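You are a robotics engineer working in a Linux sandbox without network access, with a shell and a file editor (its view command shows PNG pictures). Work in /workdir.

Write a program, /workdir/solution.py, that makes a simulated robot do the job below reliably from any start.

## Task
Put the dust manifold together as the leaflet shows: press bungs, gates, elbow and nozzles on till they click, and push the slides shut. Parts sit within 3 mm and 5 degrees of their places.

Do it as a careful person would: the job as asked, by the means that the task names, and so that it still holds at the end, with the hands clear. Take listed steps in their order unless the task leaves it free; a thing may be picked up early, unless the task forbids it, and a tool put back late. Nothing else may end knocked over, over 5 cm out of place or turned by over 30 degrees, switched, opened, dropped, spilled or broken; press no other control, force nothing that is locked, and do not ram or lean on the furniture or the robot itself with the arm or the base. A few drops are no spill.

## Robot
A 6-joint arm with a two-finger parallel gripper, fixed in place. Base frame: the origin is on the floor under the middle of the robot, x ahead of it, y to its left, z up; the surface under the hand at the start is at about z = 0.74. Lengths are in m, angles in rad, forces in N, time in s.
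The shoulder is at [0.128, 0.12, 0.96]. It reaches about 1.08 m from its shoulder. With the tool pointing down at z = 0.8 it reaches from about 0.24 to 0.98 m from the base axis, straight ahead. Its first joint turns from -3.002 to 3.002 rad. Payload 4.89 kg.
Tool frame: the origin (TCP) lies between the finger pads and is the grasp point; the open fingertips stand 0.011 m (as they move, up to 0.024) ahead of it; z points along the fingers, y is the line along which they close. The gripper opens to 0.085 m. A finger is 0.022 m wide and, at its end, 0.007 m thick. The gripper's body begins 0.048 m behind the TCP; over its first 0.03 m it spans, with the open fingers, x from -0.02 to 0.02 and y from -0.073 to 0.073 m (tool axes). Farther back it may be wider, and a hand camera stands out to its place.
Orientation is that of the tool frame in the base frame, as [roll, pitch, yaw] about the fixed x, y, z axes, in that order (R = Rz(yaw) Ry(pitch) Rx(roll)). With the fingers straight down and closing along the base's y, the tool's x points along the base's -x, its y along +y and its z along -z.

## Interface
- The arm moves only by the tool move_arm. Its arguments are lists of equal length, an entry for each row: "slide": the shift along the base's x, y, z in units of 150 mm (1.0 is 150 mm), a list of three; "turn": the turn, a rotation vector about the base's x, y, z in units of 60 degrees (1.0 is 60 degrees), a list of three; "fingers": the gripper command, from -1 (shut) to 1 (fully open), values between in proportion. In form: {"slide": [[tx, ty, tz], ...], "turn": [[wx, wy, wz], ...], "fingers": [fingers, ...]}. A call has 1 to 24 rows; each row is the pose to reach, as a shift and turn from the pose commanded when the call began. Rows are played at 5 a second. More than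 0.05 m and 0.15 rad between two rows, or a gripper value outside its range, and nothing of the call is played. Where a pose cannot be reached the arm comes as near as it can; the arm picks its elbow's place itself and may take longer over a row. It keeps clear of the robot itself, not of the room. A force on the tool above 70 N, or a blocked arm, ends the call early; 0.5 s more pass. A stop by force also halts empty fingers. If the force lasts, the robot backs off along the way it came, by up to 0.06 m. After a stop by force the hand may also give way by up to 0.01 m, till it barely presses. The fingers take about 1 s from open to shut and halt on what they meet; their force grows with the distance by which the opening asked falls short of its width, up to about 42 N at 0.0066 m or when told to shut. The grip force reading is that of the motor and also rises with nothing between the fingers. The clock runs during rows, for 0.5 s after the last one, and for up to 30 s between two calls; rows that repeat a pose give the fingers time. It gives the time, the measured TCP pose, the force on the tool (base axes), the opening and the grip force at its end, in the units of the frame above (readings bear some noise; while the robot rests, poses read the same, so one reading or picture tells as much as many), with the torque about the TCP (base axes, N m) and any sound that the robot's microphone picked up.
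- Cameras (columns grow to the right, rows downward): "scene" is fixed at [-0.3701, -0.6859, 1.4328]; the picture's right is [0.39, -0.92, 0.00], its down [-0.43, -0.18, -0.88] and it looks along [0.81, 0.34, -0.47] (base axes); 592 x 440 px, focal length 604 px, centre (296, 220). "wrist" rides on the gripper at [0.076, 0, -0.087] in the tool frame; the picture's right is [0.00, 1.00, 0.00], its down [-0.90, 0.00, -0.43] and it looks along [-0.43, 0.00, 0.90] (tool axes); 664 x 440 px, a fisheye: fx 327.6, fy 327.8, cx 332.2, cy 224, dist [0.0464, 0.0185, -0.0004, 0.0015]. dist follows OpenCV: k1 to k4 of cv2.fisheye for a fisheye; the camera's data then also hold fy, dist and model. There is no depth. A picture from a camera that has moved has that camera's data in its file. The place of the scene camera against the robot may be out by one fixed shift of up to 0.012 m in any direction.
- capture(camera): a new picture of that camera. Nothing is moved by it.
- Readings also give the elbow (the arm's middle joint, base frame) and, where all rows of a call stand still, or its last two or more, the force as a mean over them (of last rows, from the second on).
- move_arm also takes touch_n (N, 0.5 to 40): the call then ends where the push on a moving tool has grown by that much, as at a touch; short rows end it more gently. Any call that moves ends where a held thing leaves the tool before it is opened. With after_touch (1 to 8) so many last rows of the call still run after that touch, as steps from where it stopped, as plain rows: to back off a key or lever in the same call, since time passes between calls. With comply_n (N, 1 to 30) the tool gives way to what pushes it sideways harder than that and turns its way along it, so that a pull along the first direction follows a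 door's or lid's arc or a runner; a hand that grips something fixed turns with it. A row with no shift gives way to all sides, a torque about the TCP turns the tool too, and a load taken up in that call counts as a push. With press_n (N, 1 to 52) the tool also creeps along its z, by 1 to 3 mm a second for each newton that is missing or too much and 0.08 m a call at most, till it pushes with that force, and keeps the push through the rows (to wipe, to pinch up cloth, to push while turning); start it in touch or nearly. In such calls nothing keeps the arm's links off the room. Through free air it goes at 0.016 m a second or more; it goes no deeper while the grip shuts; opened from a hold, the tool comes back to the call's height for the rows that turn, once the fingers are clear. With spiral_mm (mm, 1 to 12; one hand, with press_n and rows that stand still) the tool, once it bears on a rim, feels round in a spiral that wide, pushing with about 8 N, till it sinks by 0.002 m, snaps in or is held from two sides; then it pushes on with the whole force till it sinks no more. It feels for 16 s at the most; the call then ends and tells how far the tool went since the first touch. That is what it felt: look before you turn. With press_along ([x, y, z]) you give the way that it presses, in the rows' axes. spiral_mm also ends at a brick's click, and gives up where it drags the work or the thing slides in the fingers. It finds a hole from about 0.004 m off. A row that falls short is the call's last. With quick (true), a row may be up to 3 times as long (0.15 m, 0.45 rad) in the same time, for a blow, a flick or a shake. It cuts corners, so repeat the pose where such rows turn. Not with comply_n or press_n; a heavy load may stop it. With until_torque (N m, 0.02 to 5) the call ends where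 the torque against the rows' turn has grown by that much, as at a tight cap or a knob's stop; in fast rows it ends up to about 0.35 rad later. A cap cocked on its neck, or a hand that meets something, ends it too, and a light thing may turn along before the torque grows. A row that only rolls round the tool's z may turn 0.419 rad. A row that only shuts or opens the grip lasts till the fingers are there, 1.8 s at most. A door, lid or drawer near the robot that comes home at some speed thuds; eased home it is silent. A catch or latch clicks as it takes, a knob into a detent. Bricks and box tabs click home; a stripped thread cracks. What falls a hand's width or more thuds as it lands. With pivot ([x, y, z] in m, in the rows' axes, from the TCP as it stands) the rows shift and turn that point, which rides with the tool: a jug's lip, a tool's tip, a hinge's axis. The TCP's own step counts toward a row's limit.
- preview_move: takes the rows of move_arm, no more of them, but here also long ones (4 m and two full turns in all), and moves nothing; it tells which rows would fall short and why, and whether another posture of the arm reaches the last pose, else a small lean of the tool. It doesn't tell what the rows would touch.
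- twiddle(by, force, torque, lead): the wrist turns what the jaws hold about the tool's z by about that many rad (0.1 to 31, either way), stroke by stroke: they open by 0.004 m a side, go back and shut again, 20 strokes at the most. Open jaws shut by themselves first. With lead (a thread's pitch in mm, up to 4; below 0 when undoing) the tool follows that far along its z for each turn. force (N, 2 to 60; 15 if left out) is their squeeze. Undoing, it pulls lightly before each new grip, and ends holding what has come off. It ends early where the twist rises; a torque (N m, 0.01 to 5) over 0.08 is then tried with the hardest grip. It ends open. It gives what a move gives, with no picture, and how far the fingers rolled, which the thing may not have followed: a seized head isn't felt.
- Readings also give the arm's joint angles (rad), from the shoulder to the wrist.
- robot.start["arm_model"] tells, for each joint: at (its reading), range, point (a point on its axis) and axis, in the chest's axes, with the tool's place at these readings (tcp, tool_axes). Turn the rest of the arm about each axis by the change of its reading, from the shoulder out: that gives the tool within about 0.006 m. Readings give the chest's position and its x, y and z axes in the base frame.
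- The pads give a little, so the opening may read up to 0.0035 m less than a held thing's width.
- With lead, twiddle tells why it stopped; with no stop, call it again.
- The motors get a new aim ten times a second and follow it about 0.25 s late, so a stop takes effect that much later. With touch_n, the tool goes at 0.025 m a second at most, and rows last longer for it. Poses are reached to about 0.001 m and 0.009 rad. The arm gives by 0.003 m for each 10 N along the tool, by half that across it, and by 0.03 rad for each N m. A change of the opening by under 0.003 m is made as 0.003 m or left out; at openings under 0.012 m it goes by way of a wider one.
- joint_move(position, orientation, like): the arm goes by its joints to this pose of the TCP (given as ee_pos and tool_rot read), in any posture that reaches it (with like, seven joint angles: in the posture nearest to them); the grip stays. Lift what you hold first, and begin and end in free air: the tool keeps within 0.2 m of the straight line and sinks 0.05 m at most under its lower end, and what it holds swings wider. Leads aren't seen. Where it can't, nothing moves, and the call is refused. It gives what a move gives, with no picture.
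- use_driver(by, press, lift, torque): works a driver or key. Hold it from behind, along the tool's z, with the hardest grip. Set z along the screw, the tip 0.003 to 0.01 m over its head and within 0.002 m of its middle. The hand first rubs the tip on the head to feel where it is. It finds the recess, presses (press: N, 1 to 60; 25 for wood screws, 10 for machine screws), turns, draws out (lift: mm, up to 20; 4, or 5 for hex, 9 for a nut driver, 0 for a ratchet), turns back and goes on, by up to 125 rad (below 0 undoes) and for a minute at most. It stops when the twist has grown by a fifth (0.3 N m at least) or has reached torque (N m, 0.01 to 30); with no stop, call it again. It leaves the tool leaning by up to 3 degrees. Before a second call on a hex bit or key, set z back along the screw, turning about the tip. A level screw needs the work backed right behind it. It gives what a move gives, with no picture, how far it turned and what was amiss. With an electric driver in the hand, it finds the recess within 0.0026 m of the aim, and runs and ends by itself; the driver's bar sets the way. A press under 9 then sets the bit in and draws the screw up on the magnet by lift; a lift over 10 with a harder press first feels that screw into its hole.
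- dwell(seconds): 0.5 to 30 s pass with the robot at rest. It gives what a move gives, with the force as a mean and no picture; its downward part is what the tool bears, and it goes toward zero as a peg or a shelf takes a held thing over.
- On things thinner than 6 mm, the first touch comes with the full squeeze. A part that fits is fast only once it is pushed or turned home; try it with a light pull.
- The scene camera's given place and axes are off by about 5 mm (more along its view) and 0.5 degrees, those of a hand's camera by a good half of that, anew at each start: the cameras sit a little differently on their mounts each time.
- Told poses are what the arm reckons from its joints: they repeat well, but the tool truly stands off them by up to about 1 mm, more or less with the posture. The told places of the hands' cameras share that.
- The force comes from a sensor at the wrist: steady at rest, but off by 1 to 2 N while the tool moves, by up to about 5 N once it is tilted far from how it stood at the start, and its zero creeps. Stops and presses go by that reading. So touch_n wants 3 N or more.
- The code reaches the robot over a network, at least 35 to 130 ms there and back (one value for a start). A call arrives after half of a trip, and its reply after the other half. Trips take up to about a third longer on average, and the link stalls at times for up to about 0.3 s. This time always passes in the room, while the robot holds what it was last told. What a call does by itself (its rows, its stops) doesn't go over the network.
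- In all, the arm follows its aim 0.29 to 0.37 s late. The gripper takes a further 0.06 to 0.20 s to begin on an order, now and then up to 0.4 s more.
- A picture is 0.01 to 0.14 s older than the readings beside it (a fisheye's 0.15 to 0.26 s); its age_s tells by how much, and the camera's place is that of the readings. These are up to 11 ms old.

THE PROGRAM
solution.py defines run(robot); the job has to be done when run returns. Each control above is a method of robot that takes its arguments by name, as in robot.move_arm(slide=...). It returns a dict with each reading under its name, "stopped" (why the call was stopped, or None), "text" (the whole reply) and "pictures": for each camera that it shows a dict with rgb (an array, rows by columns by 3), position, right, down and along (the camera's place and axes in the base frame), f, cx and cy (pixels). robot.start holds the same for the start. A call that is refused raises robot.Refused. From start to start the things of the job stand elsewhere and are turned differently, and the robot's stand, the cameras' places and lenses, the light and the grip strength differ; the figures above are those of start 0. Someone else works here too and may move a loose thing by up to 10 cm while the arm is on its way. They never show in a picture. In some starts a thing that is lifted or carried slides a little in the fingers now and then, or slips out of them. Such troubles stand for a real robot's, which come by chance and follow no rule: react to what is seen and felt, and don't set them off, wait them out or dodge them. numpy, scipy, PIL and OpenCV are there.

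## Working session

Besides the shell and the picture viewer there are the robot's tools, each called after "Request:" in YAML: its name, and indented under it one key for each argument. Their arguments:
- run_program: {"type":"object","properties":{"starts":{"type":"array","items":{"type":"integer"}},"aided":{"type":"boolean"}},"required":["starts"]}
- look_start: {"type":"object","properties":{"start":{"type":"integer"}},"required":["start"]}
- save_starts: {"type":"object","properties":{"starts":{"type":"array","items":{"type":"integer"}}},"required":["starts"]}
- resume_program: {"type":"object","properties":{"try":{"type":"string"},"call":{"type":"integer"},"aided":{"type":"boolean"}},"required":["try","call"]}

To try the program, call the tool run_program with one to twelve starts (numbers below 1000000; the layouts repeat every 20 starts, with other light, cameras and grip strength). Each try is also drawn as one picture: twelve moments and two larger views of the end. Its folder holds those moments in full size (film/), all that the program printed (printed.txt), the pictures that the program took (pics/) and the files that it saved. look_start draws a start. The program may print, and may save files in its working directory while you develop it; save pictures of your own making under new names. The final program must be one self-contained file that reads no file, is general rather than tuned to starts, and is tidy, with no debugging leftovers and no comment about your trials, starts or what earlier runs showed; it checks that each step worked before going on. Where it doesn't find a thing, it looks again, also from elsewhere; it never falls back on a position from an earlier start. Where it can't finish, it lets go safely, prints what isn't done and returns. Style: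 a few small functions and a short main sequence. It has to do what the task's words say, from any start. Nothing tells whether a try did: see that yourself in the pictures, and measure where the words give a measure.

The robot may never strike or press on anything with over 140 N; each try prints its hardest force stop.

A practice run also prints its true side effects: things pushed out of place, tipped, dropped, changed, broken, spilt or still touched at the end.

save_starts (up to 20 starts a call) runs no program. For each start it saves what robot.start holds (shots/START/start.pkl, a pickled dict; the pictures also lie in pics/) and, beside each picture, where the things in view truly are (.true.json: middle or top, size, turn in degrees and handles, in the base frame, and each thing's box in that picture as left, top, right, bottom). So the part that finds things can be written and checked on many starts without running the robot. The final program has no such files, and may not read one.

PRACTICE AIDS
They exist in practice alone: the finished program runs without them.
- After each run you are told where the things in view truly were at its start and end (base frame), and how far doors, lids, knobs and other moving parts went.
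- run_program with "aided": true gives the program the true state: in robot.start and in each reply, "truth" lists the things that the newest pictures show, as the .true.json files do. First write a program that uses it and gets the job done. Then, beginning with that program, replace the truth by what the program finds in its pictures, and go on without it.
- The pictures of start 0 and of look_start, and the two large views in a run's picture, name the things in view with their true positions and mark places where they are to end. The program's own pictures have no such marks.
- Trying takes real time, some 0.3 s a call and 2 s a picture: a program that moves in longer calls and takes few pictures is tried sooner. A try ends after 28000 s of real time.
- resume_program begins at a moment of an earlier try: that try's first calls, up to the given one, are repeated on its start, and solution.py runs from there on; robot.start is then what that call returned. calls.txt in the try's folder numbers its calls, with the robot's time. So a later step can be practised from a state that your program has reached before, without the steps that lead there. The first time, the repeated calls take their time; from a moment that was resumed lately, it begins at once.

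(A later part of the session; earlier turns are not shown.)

View /workdir/v/a.png

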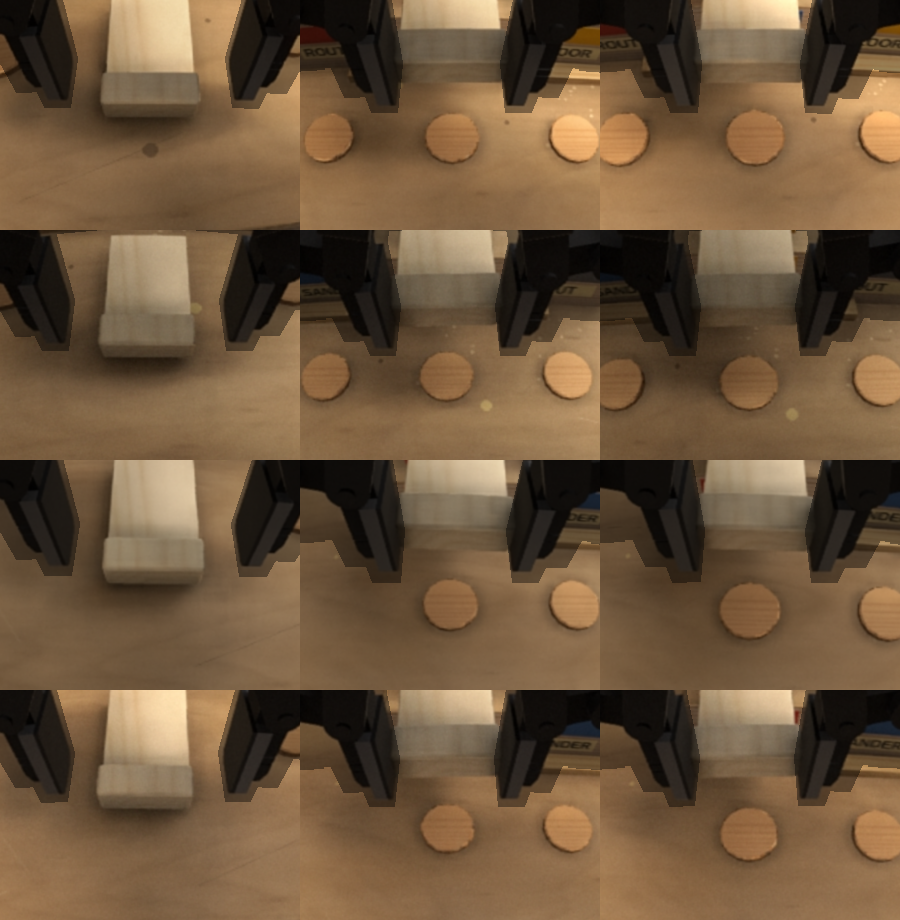

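```bash
cd /workdir && wc -l vision.py motion.py job.py && cat job.py
```

```text
  475 vision.py
  204 motion.py
  563 job.py
 1242 total


# ------------------------------------------------------------------ the bench

GOOD = 0.38     # the score from which a part counts as seen


class Bench:
    """What is known of the manifold and of the parts round it."""

    def __init__(self, arm, manifold):
        self.arm, self.manifold = arm, manifold
        self.views, self.taken, self.fitted, self.bare = [], [], [], None
        self.balked = 0     # how often the fingers could not come down round the part now sought
        self.skyline = manifold[2, 3] - MANIFOLD_HEIGHT + ELBOW.height + 10

    def level(self, point):
        """The height of board or table at a point; None on the manifold and off the bench."""
        x, y, _ = apply(inv(self.manifold), point)
        if abs(x) < 185 and -45 < y < 100 or abs(x) > 480 or not -260 < y < 170:
            return None
        on_board = abs(x) < 390 and -206 < y < 114
        return self.manifold[2, 3] - MANIFOLD_HEIGHT - (0 if on_board else BOARD_HEIGHT)

    def loose(self, shape, view):
        """Scores and poses of the loose parts of a shape in a view."""
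        def level(point):
            return self.level(point) if view.scale(point) > 0.7 else None
        yaw = heading(self.manifold @ inv(shape.grip))
        return [entry for entry in detect(shape, view, level, yaw) if entry[0] > GOOD]

    def survey(self, y):
        """Looks along the board, and picks a bare place in front of the manifold."""
        self.views, self.taken = [], []
        for x in (-280, 0, 280):
            self.arm.travel(looking_at(self.manifold @ shift(x, y, -MANIFOLD_HEIGHT), 330),
                            self.skyline + 40, 85)
            self.views.append(self.arm.look())
        places = [self.manifold @ shift(x, -162, -MANIFOLD_HEIGHT) for x in (0, -84, 84, -168)]
        self.bare = min(places, key=lambda place: round(clutter(self.views[1], place), 1))

    def find(self, shape):
        """Where a loose part of a shape stands; looks round again if none is known."""
        for y in (None, -70, 20, -160):
            if y is not None:
                self.survey(y)
            found = [(score, pose) for view in self.views for score, pose in self.loose(shape, view)
                     if all(gap(pose @ shift(*shape.middle), gone) > 35 for gone in self.taken)]
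            log('find', shape.name, [('%.2f' % s, self.local(p)) for s, p in found][:3])  # DEV
            if found:
                best = max(found, key=first)[0]
                poses = sorted((pose for score, pose in found if score > 0.6 * best),
                               key=lambda pose: gap(pose, shift(*SHOULDER)))
                return poses[self.balked % len(poses)]
        raise Trouble("it is nowhere to be seen")

    def stray_ring(self, views):
        """The pose of a ring that lies neither flat on the bench nor round a spigot, or None."""
        flat = [pose for view in views for score, pose in self.loose(RING, view) if score > 0.75]
        spigots, found = [self.manifold @ shift(x) for x in SPIGOT_XS], []
        for view in views:
            for spigot in spigots:
                view.mask(apply(spigot, lathe((21.5, 0), (21.5, SPIGOT_HEIGHT + 1))))
            for pose in (pose for shape, pose in self.fitted if shape is RING):
                view.mask(apply(pose, 1.06 * RING.solids[0]))
            found += detect_leaning_rings(view, self.manifold[2, 3] + np.array([-40, 12]))
        for score, pose in sorted(found, key=first, reverse=True):
            x, y, z = apply(inv(self.manifold) @ pose, RING.middle)
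            floor = 0 if abs(x) < 168 and -34 < y < 86 else -MANIFOLD_HEIGHT
            if (score > GOOD and abs(x) < 390 and -206 < y < 114 and -3 < z - floor < 36
                    and all(gap(at_height(pose, at[2, 3]), at) > 10 for at in flat + spigots)):
                log('stray', '%.2f' % score, self.local(pose @ shift(z=4)))  # DEV
                return pose
        return None

    def obstacles(self, view, spared):
        """Points on the tops of the manifold and of the parts, but for the one at a place."""
        box = np.vstack([block(range(-168, 169, 8), range(-34, 87, 8), [0])]
                        + [circle(21, x, 0, SPIGOT_HEIGHT) for x in SPIGOT_XS])
        parts = self.fitted + [(shape, pose) for shape in PARTS for _, pose in self.loose(shape, view)
                               if gap(pose @ shift(*shape.middle), spared) > 35]
        return np.vstack([apply(self.manifold, box)]
                         + [apply(pose, top_rims(shape)) for shape, pose in parts])
  # DEV
    def local(self, pose):  # DEV
        return show(inv(self.manifold) @ pose)  # DEV


def clutter(view, place):
    """The share of the board round a place that is covered by some part."""
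    pixels = view.project(apply(place, block(range(-55, 56, 5), range(-35, 31, 5), [0])))
    colours = {shape.colour for shape in PARTS}
    return np.max([sample(view.likeness(colour), pixels) for colour in colours], 0).mean()


# ------------------------------------------------------------------ picking up

@dataclass
class Grasp:
    part: np.ndarray    # the part's pose; a round one counts as turned with the hand
    tool: np.ndarray    # in the part's frame
    opening: float
    ready: bool         # whether the part can be fitted in it


# By a shape's period: the turns of the hand, and its shifts along the part's sides.
HOLDS = {0: [(yaw, 0) for yaw in (0, 30, -30, 60, -60, 90, -90)],
         90: [(yaw, aside) for yaw in (0, 90, -90) for aside in (0, 14, -14)],
         360: [(0, 0)]}


def grasp_at(shape, pose, yaw, aside, tilt):
    part, tips = (pose, spin(yaw) @ shape.grip) if shape.period else (pose @ spin(yaw), shape.grip)
    if tilt and shape is SLIDE:     # across the handle's diagonal, which gains reach
        tips = shift(0, -7, 3) @ spin(18) @ shift(y=3)
    tips = tips @ shift(0, aside, 11 * np.sin(np.radians(tilt))) @ lean(tilt)
    upright = tilt <= (0 if shape is SLIDE else 10)
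    return Grasp(part, hand_at(tips @ shift(z=fingertip(shape.width))),
                 shape.width + (SLACK if upright else 20),
                 upright and not (shape.period and (yaw or aside)))


def grasps(shape, pose, home):
    """Ways to take a part, the plainest first; each leans as little as the arm's reach allows."""
    def reaches(grasp):
        places = [grasp.part] + [shift(z=25) @ home] * grasp.ready
        return all(stretch(place @ grasp.tool) < MOST_STRETCH for place in places)

    ways = []
    for hold in HOLDS[shape.period]:
        leant = [grasp_at(shape, pose, *hold, tilt) for tilt in (0, 5, 10, 20, 25, 30, 35, 40, 45)]
        ways += list(filter(reaches, leant))[:1]
    if not ways:
        raise Trouble("it is out of reach")
    return ways + [replace(way, opening=way.opening - SLACK / 2) for way in ways]


def hover_over(bench, shape, home):
    """Brings the open hand over a loose part; gives its pose and the view from there."""
    arm, pose = bench.arm, bench.find(shape)
    for _ in range(6):
        grasp = grasps(shape, pose, home)[0]
        arm.travel(grasp.part @ grasp.tool, bench.skyline + 25, 85)
        view = arm.look()
        near = [seen for _, seen in bench.loose(shape, view) if gap(seen, pose) < 70]
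        log('hover', shape.name, [bench.local(p) for p in near])  # DEV
        if not near:
            bench.views = []
            pose = bench.find(shape)
            continue
        before, pose = pose, min(near, key=lambda seen: gap(seen, pose))
        if gap(before, pose) < 8:
            return pose, view
    raise Trouble("it is not where it was seen")


def approach(bench, shape, home):
    """Picks a grasp that clears the part's neighbours, and looks at the part from close above."""
    arm, (pose, view) = bench.arm, hover_over(bench, shape, home)
    others = bench.obstacles(view, pose @ shift(*shape.middle))
    ways = sorted(grasps(shape, pose, home),
                  key=lambda way: -min(room(way.part @ way.tool, way.opening, others), 3))
    grasp = ways[bench.balked % len(ways)]
    hand, wide = grasp.part @ grasp.tool, max(grasp.opening, 64)
    over = max(shape.height - shape.grip[2, 3] + 12, 25 if grasp.ready else 35)
    while room(shift(z=over) @ hand, wide, others) < 4:
        over += 5
    log('grasp', round(heading(inv(pose @ hand_at(shape.grip)) @ hand)), 'room', round(room(hand, grasp.opening, others)), 'over', round(over), '' if grasp.ready else 'FETCH')  # DEV
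    arm.travel(hand, bench.skyline + 25)
    arm.go(within_reach(shift(z=over) @ hand), wide, step=20, rest=1)
    grasp.part, share = fit(shape, grasp.part, arm.look(), STANDING)
    log('near', bench.local(grasp.part), round(share, 2))  # DEV
    if share < 0.5:
        raise Trouble("it has moved")
    arm.go(within_reach(shift(z=over) @ grasp.part @ grasp.tool), grasp.opening, rest=3)
    return grasp


def pick_up(bench, shape, home):
    """Grips a loose part; tells whether it can be fitted in that grasp."""
    arm, grasp = bench.arm, approach(bench, shape, home)
    hand = grasp.part @ grasp.tool
    if not arm.move(shift(z=8 * (shape is RING)) @ hand, step=4, touch_n=4):
        bench.balked += 1
        raise Trouble("the fingers met something on the way down")
    if shape is RING:
        pinch_ring(arm, hand[2, 3])
    else:
        arm.fingers(0)
    take_hold(arm, shape, grasp)
    bench.balked = 0
    bench.taken.append(grasp.part @ shift(*shape.middle))
    return grasp.ready


def take_hold(arm, shape, grasp):
    """Checks that the fingers have closed on a part, and notes how it sits in them."""
    if not -3 < arm.opening - shape.width < 4:
        raise Trouble("the fingers missed it")
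    arm.held = inv(arm.pose) @ grasp.part
    arm.held[1, 3] = inv(grasp.tool)[1, 3]      # the fingers centre what they close on


def pinch_ring(arm, height):
    """Takes a ring by the top of its wall, one fingertip resting on the disc inside it."""
    if not arm.feel((0, 0, height - 9 - arm.aim[2, 3]), 4) or arm.pose[2, 3] > height + 2:
        raise Trouble("the fingers did not come down beside its wall")
    on_disc = arm.pose[2, 3] > height - 3
    arm.move(shift(z=-2 if on_disc else 3) @ arm.aim, 13, rest=2)
    arm.fingers(7)


def carry(bench, shape, hand):
    """Takes the held part to above a pose of the tool; a slide goes low, round the manifold."""
    arm, height = bench.arm, bench.skyline + shape.grip[2, 3] + fingertip(shape.width)
    here, there = (apply(inv(bench.manifold), pose[:3, 3]) for pose in (arm.pose, hand))
    if shape is SLIDE and arm.held is not None and (here[0] < -240 or here[1] < -120):
        height = bench.manifold[2, 3] + 5
        for x in here[0], there[0]:
            corner = apply(bench.manifold, (x, -140, 0))
            arm.travel(shift(*corner - hand[:3, 3]) @ hand, height)
    arm.travel(hand, height)


def see_held(arm, shape, view):
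    """Corrects the held part's pose in the fingers from a picture."""
    swing = 0.02 * np.abs(shape.grip[:2, 0]).round()    # about the line between the pads
    spread = (3, 3, 0.6, *swing, 0.015)

    def fitted(slip):
        return fit(shape, arm.part() @ slip, view, spread, WIDE_SEARCH)[::-1]

    share, pose = fitted(shift())
    if share < 0.7:
        slips = [shift(*apply(spin(heading(shape.grip)), (0, y, z)))
                 for y in (-8, -4, 0, 4, 8) for z in (5, 0, -5, -10)]
        share, pose = max(map(fitted, slips), key=first)
    log('held', show(inv(arm.part()) @ pose), round(share, 2))  # DEV
    if share < 0.45:
        raise Trouble("it is not in the fingers as it should be")
    arm.held = inv(arm.pose) @ pose


def set_down(bench, shape):
    """Stands the held part on a bare place of the board."""
    arm = bench.arm
    hand = arm.hand_for(bench.bare @ spin(-heading(shape.grip)) @ shift(y=-shape.middle[1]))
    carry(bench, shape, hand)
    arm.go(shift(z=45) @ hand, step=20)
    arm.feel((0, 0, -50), 4, step=3)
    arm.release()
    arm.rise(bench.skyline + 25)
    arm.travel(looking_at(bench.bare, 240), bench.skyline + 25, 85)
    bench.views.append(arm.look())
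    bench.taken = [gone for gone in bench.taken if gap(gone, bench.bare) > 70]


def fetch(bench, shape, home):
    """Takes a loose part so that it can be fitted, if need be by way of a bare place."""
    for _ in range(4):
        if pick_up(bench, shape, home):
            return
        set_down(bench, shape)
    raise Trouble("it cannot be gripped for fitting")


def pinches(bench, ring):
    """Poses of the upright hand astride the wall of a leaning ring, the highest first."""
    hands = []
    for wall in sorted(apply(ring, circle(22)[::4]), key=lambda point: -point[2]):
        x, y, _ = (wall - ring[:3, 3]) @ bench.manifold[:3, :3]
        yaw = heading(bench.manifold) + (np.degrees(np.arctan2(y, x)) + 90) % 180 - 90
        hands.append(within_reach(hand_at(shift(*wall) @ spin(yaw) @ shift(z=fingertip(24)))))
    return hands


def rescue_ring(bench):
    """Looks for a ring that has fallen askew and lays it on a bare place; tells whether it did."""
    arm = bench.arm
    bench.survey(-40)
    ring = bench.stray_ring(bench.views)
    for misses in range(5):
        if ring is not None:
            arm.travel(looking_at(shift(*(ring - bench.manifold)[:3, 3]) @ bench.manifold, 190), bench.skyline + 50, 85)
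            view = arm.look()
            ring = bench.stray_ring([view])
        if ring is None:
            break
        others = bench.obstacles(view, ring)
        hand = sorted(pinches(bench, ring), key=lambda at: -min(room(at, 24, others), 2))[misses]
        arm.travel(hand, bench.skyline + 50, 24)
        arm.go(shift(z=25) @ hand, step=20, rest=1)
        arm.feel((0, 0, -34), 4)
        arm.fingers(6)
        log('pinch', bench.local(hand), 'room %.1f' % room(hand, 24, others), 'short %.1f' % (arm.pose - hand)[2, 3], 'w %.1f' % arm.opening)  # DEV
        if RING.width - 1.5 < arm.opening < RING.width + 6:
            arm.held = inv(hand_at(RING.grip @ shift(z=fingertip(RING.width))))
            arm.travel(hand_at(bench.bare), bench.skyline + 75)
            set_down(bench, RING)
            return True
        arm.release()
    return False


def retake(bench, shape, home):
    """Grips a push fit that was left on its seat, straightening it crosswise first."""
    arm = bench.arm
    perched = shift(z=min(12, (shape.height - shape.grip[2, 3]) / 2)) @ home
    for yaw in (0,) if shape is ELBOW else (90, 0):
        grasp = grasp_at(shape, perched, yaw, 0, 0)
        hand = within_reach(grasp.part @ grasp.tool)
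        arm.release()
        arm.travel(hand, max(bench.skyline, perched[2, 3] + shape.height + 10) + 25)
        arm.fingers(85 if shape in NOZZLES else shape.width + 14)
        arm.move(hand, step=4, touch_n=4)
        arm.fingers(shape.width + 2 if yaw else 0)
    take_hold(arm, shape, grasp)


# ------------------------------------------------------------------ fitting parts

SLIDE_IN_GATE = shift(0, -30, 18.3)
PROBES = sorted(block(*[(0, 1, -1, 2, -2)] * 2, [0])[:, :2], key=np.linalg.norm)    # round a seat


@dataclass
class Step:
    part: Shape
    seat: Shape             # what it goes on or into
    seat_at: np.ndarray     # in the manifold's frame
    part_at: np.ndarray     # in the seat's frame
    offer: object           # puts the held part there and lets go
    finish: object          # works it home with the empty hand; tells whether it sits


def sight_seat(bench, step):
    """Looks at a seat, past the part if that is held; gives the pose that the part is to have."""
    arm, seat = bench.arm, bench.manifold @ step.seat_at
    carry(bench, step.part, hand_at(seat @ spin(heading(step.part.grip)) @ shift(70, 25)))
    view = arm.look()
    if arm.held is not None:
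        see_held(arm, step.part, view)
    seen, share = fit(step.seat, seat, view, STANDING, WIDE_SEARCH)
    log('seat', show(inv(seat) @ seen), round(share, 2))  # DEV
    if share < 0.5:
        raise Trouble(f"the {step.seat.name} is not where it should be")
    bench.manifold = shift(*(seen - seat)[:3, 3]) @ bench.manifold
    return seen @ step.part_at


def bring(bench, shape, pose):
    """Holds the part at a pose, allowing for how it sits in the fingers."""
    arm = bench.arm
    carry(bench, shape, arm.hand_for(pose))
    arm.go(arm.hand_for(shift(z=8) @ pose), step=15, rest=1)
    see_held(arm, shape, arm.look())
    arm.go(arm.hand_for(pose), step=5, rest=1)


def offset(arm, home):
    """Where the held part is, in the frame of its place."""
    return (inv(home) @ arm.part())[:3, 3]


def sits(bench, shape, home, least):
    """Lifts the hand off a fitted part and looks whether that sits as it should."""
    arm, face = bench.arm, shape.face or shape
    bench.skyline = max(bench.skyline, home[2, 3] + shape.height + 10)
    for yaw in (0, 30):
        facing = home @ shift(*face.middle[:2], shape.middle[2]) @ spin(heading(shape.grip) - yaw)
        arm.travel(looking_at(facing, 190), bench.skyline + 25, 85)
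        seen, share = fit(face, home, arm.look(), STANDING, WIDE_SEARCH)
        log('check', show(inv(home) @ seen), round(share, 2))  # DEV
        if share > least and gap(seen, home) < 3 and abs(heading(inv(home) @ seen)) < 5:
            return True
    return False


def push_down(bench, top, opening, force):
    """Presses the two fingertips down on the top of a part."""
    arm = bench.arm
    hand = within_reach(hand_at(top @ shift(z=fingertip(opening))), top)
    arm.travel(hand, max(bench.skyline, top[2, 3] + 10) + 25)
    arm.fingers(opening)
    arm.go(shift(z=28) @ hand, step=20, rest=1)
    arm.feel((0, 0, -32 - 0.6 * force), force)
    log('pushed down', show(inv(hand) @ arm.pose), arm.heard)  # DEV


def work_in(arm, home):
    """Lowers the held part onto its seat and wiggles it there; tells whether it goes in."""
    for wiggles_left in (2, 1, 0):
        arm.feel((0, 0, -6 - offset(arm, home)[2]), 5, step=1.5)
        log('bears' if wiggles_left == 2 else 'wiggled', 0, show(inv(home) @ arm.part()), arm.heard)  # DEV
        if offset(arm, home)[2] < 7:
            return True
        if wiggles_left:
            middle = shift(*(arm.pose - arm.aim)[:2, 3], -2) @ arm.aim
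            arm.play([middle, *(shift(*point) @ middle for point in circle(1.4)[::4]), middle, middle])
    return False


def press_on(bench, shape, home):
    """Works a push fit into its seat, presses till it clicks, and lets go."""
    arm = bench.arm
    for x, y in PROBES[:5]:
        bring(bench, shape, home @ shift(1.5 * x, 1.5 * y, 18))
        if work_in(arm, home):
            break
    else:
        raise Trouble("it does not enter its seat")
    for force in (16, 22, 30):
        if not arm.clicked():
            arm.feel((0, 0, -4 - 0.6 * force), force)
            log('pressed', force, show(inv(home) @ arm.part()), arm.heard)  # DEV
    arm.release()


def click_home(bench, shape, home):
    """Presses on the top of a push fit that has not clicked yet."""
    for force in (30, 40):
        if not bench.arm.clicked():
            top = home @ shift(z=shape.height) @ spin(heading(shape.grip))
            push_down(bench, top, shape.width - 12, force)
    return "snap" in bench.arm.heard and sits(bench, shape, home, 0.6)


def lay_ring(bench, shape, home):
    """Lowers the ring round its spigot till the inner finger rests on that, and lets go."""
    arm = bench.arm
    bring(bench, shape, shift(z=SPIGOT_HEIGHT + 3) @ home)
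    for x, y in PROBES[:5] + PROBES[:1]:
        arm.go(arm.hand_for(home @ shift(x, y, SPIGOT_HEIGHT + 3)), step=5, rest=1)
        arm.feel((0, 0, -13), 3, step=1)
        log('bears', x, y, show(inv(home) @ arm.part()))  # DEV
        if arm.pose[2, 3] - fingertip(arm.opening) < home[2, 3] + SPIGOT_HEIGHT + 1.5:
            break
    arm.release()


def settle_ring(bench, shape, home):
    """Pushes a ring down its spigot for as long as it hangs askew."""
    for yaw in (90, 0, 45, -45, 90, 0):
        if sits(bench, shape, home, 0.8):
            return True
        push_down(bench, home @ shift(z=shape.height) @ spin(yaw), 44, 10)
    return sits(bench, shape, home, 0.8)


def feed_slide(bench, shape, home):
    """Feels for the slot with the blade's tip, feeds it about half way in, and lets go."""
    arm = bench.arm
    bring(bench, shape, home @ shift(y=-72))
    for x, z in PROBES:
        start = arm.hand_for(home @ shift(x, -63, z))
        arm.go(start, step=5, rest=1)
        arm.feel(12 * home[:3, 1], 4, step=1)
        log('probe', x, z, show(inv(home) @ arm.part()), arm.heard)  # DEV
        if offset(arm, home)[1] > -55:
            arm.feel(22 * home[:3, 1], 5)
            log('fed', show(inv(home) @ arm.part()), arm.heard)  # DEV
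            if offset(arm, home)[1] > -42:
                arm.release()
                return
        arm.go(start, step=5)
    raise Trouble("it does not enter its slot")


def shut_slide(bench, shape, home):
    """Pushes a slide shut with the fingertips."""
    arm, pusher = bench.arm, hand_at(home @ shift(0, -25, 4 + fingertip(14)))
    behind = shift(*-68 * home[:3, 1]) @ pusher
    for force in (3, 4, 5):
        arm.travel(behind, bench.skyline + 25)
        arm.go(behind, 14, step=20, rest=2)
        arm.move(shift(*-4 * home[:3, 1]) @ pusher, step=3, touch_n=5)
        met = arm.feel(11 * home[:3, 1], force, step=0.8)
        short = (pusher - arm.pose)[:3, 3] @ home[:3, 1]
        log('pushed', round(short, 1), arm.heard)  # DEV
        arm.go(shift(*-6 * home[:3, 1]) @ arm.aim)
        reseat_gate(bench, home)
        if met and short < 2 and sits(bench, shape, home, 0.35):
            return True
    return False


def reseat_gate(bench, slide_home):
    """Presses a slide's gate on again if it was heard to come off."""
    if "pop" in bench.arm.heard:
        bench.arm.heard = ""
        push_down(bench, slide_home @ inv(SLIDE_IN_GATE) @ shift(z=GATES[0].height), 44, 30)


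def free_hand(bench, shape):
    """After trouble: stands what is still held on the board, and takes the open hand up."""
    arm = bench.arm
    try:
        if arm.held is not None and abs(arm.opening - shape.width) < 4:
            set_down(bench, shape)
    except Trouble as trouble:
        print(f"{shape.name}: {trouble}")
    arm.release()
    arm.move(within_reach(at_height(arm.aim, max(arm.aim[2, 3], bench.skyline + 25))), step=20)
    bench.views = []


def fit_part(bench, step):
    """Fits a part and tells whether it sits.  A lost one is sought on its seat and on the board."""
    arm, shape, offered, on_seat = bench.arm, step.part, False, False
    for attempt in range(8):
        home = bench.manifold @ step.seat_at @ step.part_at
        try:
            if shape is SLIDE:
                reseat_gate(bench, home)
                home = sight_seat(bench, step)
            elif shape is RING and attempt and rescue_ring(bench):
                on_seat = False
            if not on_seat:
                fetch(bench, shape, home)
            elif step.offer is press_on and not arm.clicked():
                retake(bench, shape, home)
            if arm.held is not None:
                home, offered = home if shape is SLIDE else sight_seat(bench, step), True
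                step.offer(bench, shape, home)
            if not step.finish(bench, shape, home):
                raise Trouble("it does not sit as it should")
            bench.fitted.append((shape, home))
            arm.heard = ""
            return True
        except Trouble as trouble:
            print(f"{shape.name}: {trouble}")
            log("TROUBLE", trouble)  # DEV
            bench.arm.look()  # DEV
            on_seat = offered and not on_seat and arm.held is None
            free_hand(bench, shape)
    return False


def leaflet():
    """The steps, in the leaflet's order."""
    spigots, push_fit = [shift(x) for x in SPIGOT_XS], (press_on, click_home)
    gates = [(gate, spigot @ shift(z=8.3)) for gate, spigot in zip(GATES, spigots)]
    return ([Step(BUNG, HOLE, shift(*at), shift(z=-12), *push_fit) for at in HOLES]
            + [Step(RING, SPIGOT, at, shift(), lay_ring, settle_ring) for at in spigots]
            + [Step(part, SPIGOT, at, shift(z=8.3), *push_fit)
               for part, at in zip(GATES + [ELBOW], spigots)]
            + [Step(SLIDE, *gate, SLIDE_IN_GATE, feed_slide, shut_slide) for gate in gates]
            + [Step(part, *gate, shift(z=27), *push_fit) for part, gate in zip(NOZZLES, gates)])


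def run(robot):
    arm, steps = Arm(robot), leaflet()
    try:
        bench = Bench(arm, measure_manifold(arm, find_manifold(arm)))
    except Trouble as trouble:
        print(f"Nothing is fitted: {trouble}.")
        return
    for done, step in enumerate(steps):
        save_state(bench, step)  # DEV
        if not fit_part(bench, step):
            print("Not fitted:", ", ".join(left.part.name for left in steps[done:]))
            return
    print("The manifold is put together.")
```

```bash
cd /workdir && cat motion.py
```

```text
# ------------------------------------------------------------------ the arm

SHOULDER, MOST_STRETCH = np.array([60, 0, 960]), 804
SLACK = 12      # by how much the fingers open wider than a part


def hand_at(pose):
    """The tool pointing down at a frame's origin, fingers along its x, camera on its -y side."""
    return pose @ np.array([[0, -1, 0, 0], [-1, 0, 0, 0], [0, 0, -1, 0], [0, 0, 0, 1.0]])


def stretch(tool):
    """The length that upper arm and forearm span for a pose of the tool; 817 when straight."""
    wrist = tool[:3, 3] - 242 * tool[:3, 2] - SHOULDER
    bearing = np.arctan2(wrist[1], wrist[0]) - np.arcsin(134 / np.linalg.norm(wrist[:2]))
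    side = np.array([-np.sin(bearing), np.cos(bearing), 0])
    return np.linalg.norm(wrist - 134 * side - 100 * unit(np.cross(tool[:3, 2], side)))


def within_reach(tool, pivot=None):
    """The pose, leant back toward the robot about a pivot as far as the arm's reach asks."""
    pivot = (tool if pivot is None else pivot)[:3, 3]
    axis = unit(np.cross(pivot - SHOULDER, [0, 0, 1]))
    for angle in np.arange(0, 0.8, 0.01):
        pose = shift(*pivot) @ twist(np.r_[0, 0, 0, angle * axis]) @ shift(*-pivot) @ tool
        if stretch(pose) < MOST_STRETCH:
            break
    return pose


def room(tool, opening, points):
    """The least gap between some points and the gripper, come down along its fingers to a pose."""
    across, along, ahead = apply(inv(tool), points).T
    up = fingertip(opening) - ahead
    linkage = opening / 2 + np.interp(up, (0, 30, 38, 70), (8, 18, 31, 42))
    flank = np.where((up > 85) & (across > 0), 90, np.interp(up, (30, 38), (12, 20)))
    return np.max([np.abs(along) - linkage, np.abs(across) - flank, -up], 0).min()


def looking_at(pose, distance):
    """The tool's pose whose camera sees a frame's origin from so far above, clear of the fingers."""
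    return within_reach(hand_at(pose @ shift(0, 76 - 0.17 * distance, distance - 87)), pose)


class Trouble(Exception):
    """A step did not go as it should."""


class Arm:
    """Moves to absolute poses, keeping track of the pose last commanded."""

    def __init__(self, robot):
        self.robot, self.heard = robot, ""
        self.read(robot.start)
        self.aim, self.asked = self.pose, self.opening
        self.mount, self.wood = np.eye(4), None
        self.held = None    # the pose, in the tool's frame, of what the fingers hold

    def read(self, reply):
        self.pose = shift(*np.multiply(reply["ee_pos"], 1000))
        self.pose[:3, :3] = Rotation.from_euler("xyz", reply["tool_rot"]).as_matrix()
        self.opening = reply["grip_width"] * 1000
        self.force = np.array(reply.get("mean force", reply["force"]))
        self.heard += str(reply.get("heard", ""))
        self.stopped = reply["stopped"]

    def play(self, poses, **options):
        """One call of move_arm; tells whether it ran to its end."""
        start = self.aim
        turns = [Rotation.from_matrix(pose[:3, :3] @ start[:3, :3].T).as_rotvec() for pose in poses]
        try:
            reply = self.robot.move_arm(
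                slide=[((pose - start)[:3, 3] / 150).tolist() for pose in poses],
                turn=[(turn / np.radians(60)).tolist() for turn in turns],
                fingers=[float(np.clip(self.asked / 42.5 - 1, -1, 1))] * len(poses), **options)
        except self.robot.Refused as refusal:
            raise Trouble(f"a move was refused: {refusal}") from None
        self.read(reply)
        self.aim = poses[-1]
        free = np.linalg.norm(self.force) < 3
        if "row's line" in reply["text"]:   # after a touch, the aim stays on the line of the move
            way = unit((poses[-1] - start)[:3, 3])
            self.aim = shift(*way * (way @ (self.pose - poses[-1])[:3, 3])) @ poses[-1]
        elif self.stopped or free and gap(self.pose, self.aim) > 4:
            self.aim = self.pose
        elif free and gap(start, self.aim) > 8:     # keeps the reckoned aim from drifting
            self.aim = self.aim @ twist(0.2 * untwist(inv(self.aim) @ self.pose))
        if "left the tool" in str(self.stopped):
            self.held = None
        trace(self, poses, options, reply)  # DEV
        return not self.stopped

    def move(self, goal, opening=None, step=35, rest=0, **options):
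        """Goes straight to a pose, by step mm a row; tells whether nothing stopped it."""
        self.asked = self.asked if opening is None else opening
        start = self.aim
        way = (goal - start)[:3, 3]
        turn = Rotation.from_matrix(goal[:3, :3] @ start[:3, :3].T).as_rotvec()
        count = int(max(np.linalg.norm(way) / step, np.linalg.norm(turn) / 0.13)) + 1
        poses = []
        for share in np.arange(1, count + 1) / count:
            pose = twist(np.r_[0, 0, 0, turn * share]) @ start
            pose[:3, 3] = start[:3, 3] + way * share
            poses.append(pose)
        poses += [goal] * rest
        return all(self.play(poses[i:i + 24], **options) for i in range(0, len(poses), 24))

    def go(self, goal, opening=None, **options):
        """A move through what should be free air."""
        if not self.move(goal, opening, **options):
            raise Trouble(f"the arm {self.stopped}")

    def feel(self, way, force, step=2):
        """Shifts the tool till it pushes with a force; tells whether it met anything."""
        return not self.move(shift(*way) @ self.aim, step=step, touch_n=force)

    def fingers(self, opening):
        self.move(self.aim, opening, rest=2)

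    def release(self):
        self.held = None
        self.fingers(self.opening + SLACK)
        if self.opening < 30:
            self.fingers(40)    # strips off a ring, should it cling to a finger

    def clicked(self):
        """Whether more has been heard to snap on than to come off."""
        return self.heard.count("snap") > self.heard.count("pop")

    def part(self):
        """The pose of what the fingers hold."""
        if self.held is None:
            raise Trouble("it slipped out of the fingers")
        return self.pose @ self.held

    def hand_for(self, pose):
        """The tool's pose that brings what the fingers hold to a pose."""
        return pose @ inv(self.part()) @ self.pose

    def rise(self, height):
        if self.aim[2, 3] < height - 1:
            self.go(within_reach(at_height(self.aim, height)), step=20)

    def travel(self, goal, height, opening=None):
        """Goes up to a height of the TCP and across, to a pose or to above it."""
        self.rise(height)
        self.go(within_reach(at_height(goal, max(height, goal[2, 3]))), opening, rest=1)

    def look(self):
        picture = self.robot.capture(camera="wrist")["pictures"]["wrist"]
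        keep(self, picture)  # DEV
        return View(picture, self.pose, self.opening, self.mount, self.wood)


# ------------------------------------------------------------------ finding the manifold

def scan_poses(hint):
    """High poses, tilted outward, from which to search the table; those facing the hint first."""
    toward = np.degrees(np.arctan2(hint[1, 3], hint[0, 3]))
    bearings = sorted(range(-75, 50, 25), key=lambda bearing: abs(bearing - toward))
    return [hand_at(spin(bearing) @ shift(reach, 0, TABLE + 360) @ spin(-90) @ lean(tilt))
            for reach, tilt in ((560, 20), (450, 0)) for bearing in bearings]


def find_manifold(arm):
    """The manifold's rough pose, confirmed from straight above it."""
    top = TABLE + BOARD_HEIGHT + MANIFOLD_HEIGHT
    pictures = arm.robot.start["pictures"]
    guess = max(guess_manifold(View(pictures["scene"]), top),
                guess_manifold(View(pictures["wrist"], arm.pose, arm.opening), top), key=first)
    for pose in [None] + scan_poses(guess[1]):
        if pose is not None:
            arm.travel(pose, pose[2, 3], 85)
            guess = guess_manifold(arm.look(), top)
        if guess[0] > (0.8 if pose is None else 0.6):
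            arm.travel(looking_at(guess[1], 340), arm.aim[2, 3], 85)
            view = arm.look()
            manifold, share = fit(MANIFOLD, guess_manifold(view, top)[1], view,
                                  (10, 10, 10, 0, 0, 0.1), (9, 6, 4, 3, 2))
            if share > 0.7:
                return manifold
    raise Trouble("the manifold is nowhere to be seen")


def measure_manifold(arm, manifold):
    """Feels the manifold's height, and calibrates the wrist camera on its spigots and holes."""
    views = []
    for yaw in (80, -80, 0):
        arm.go(looking_at(manifold @ shift(0, 20) @ spin(yaw), 230), 85, rest=2)
        views.append(arm.look())
    bare = hand_at(manifold @ shift(84, 55, fingertip(20)))
    arm.go(shift(z=50) @ bare, 20)
    arm.go(shift(z=16) @ bare)
    if arm.feel((0, 0, -30), 4):
        manifold = at_height(manifold, arm.pose[2, 3] - fingertip(arm.opening))
    arm.go(shift(z=50) @ bare)
    arm.mount, manifold, share = calibrate(views, manifold)
    if share < 0.7:
        raise Trouble("the pictures of the manifold do not agree")
    wood = apply(manifold, [(x, y, 0) for x in range(-150, 151, 10) for y in (30, 78)])
    arm.wood = np.median(sample(views[-1].chroma, views[-1].project(wood)), 0)
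    return manifold
```

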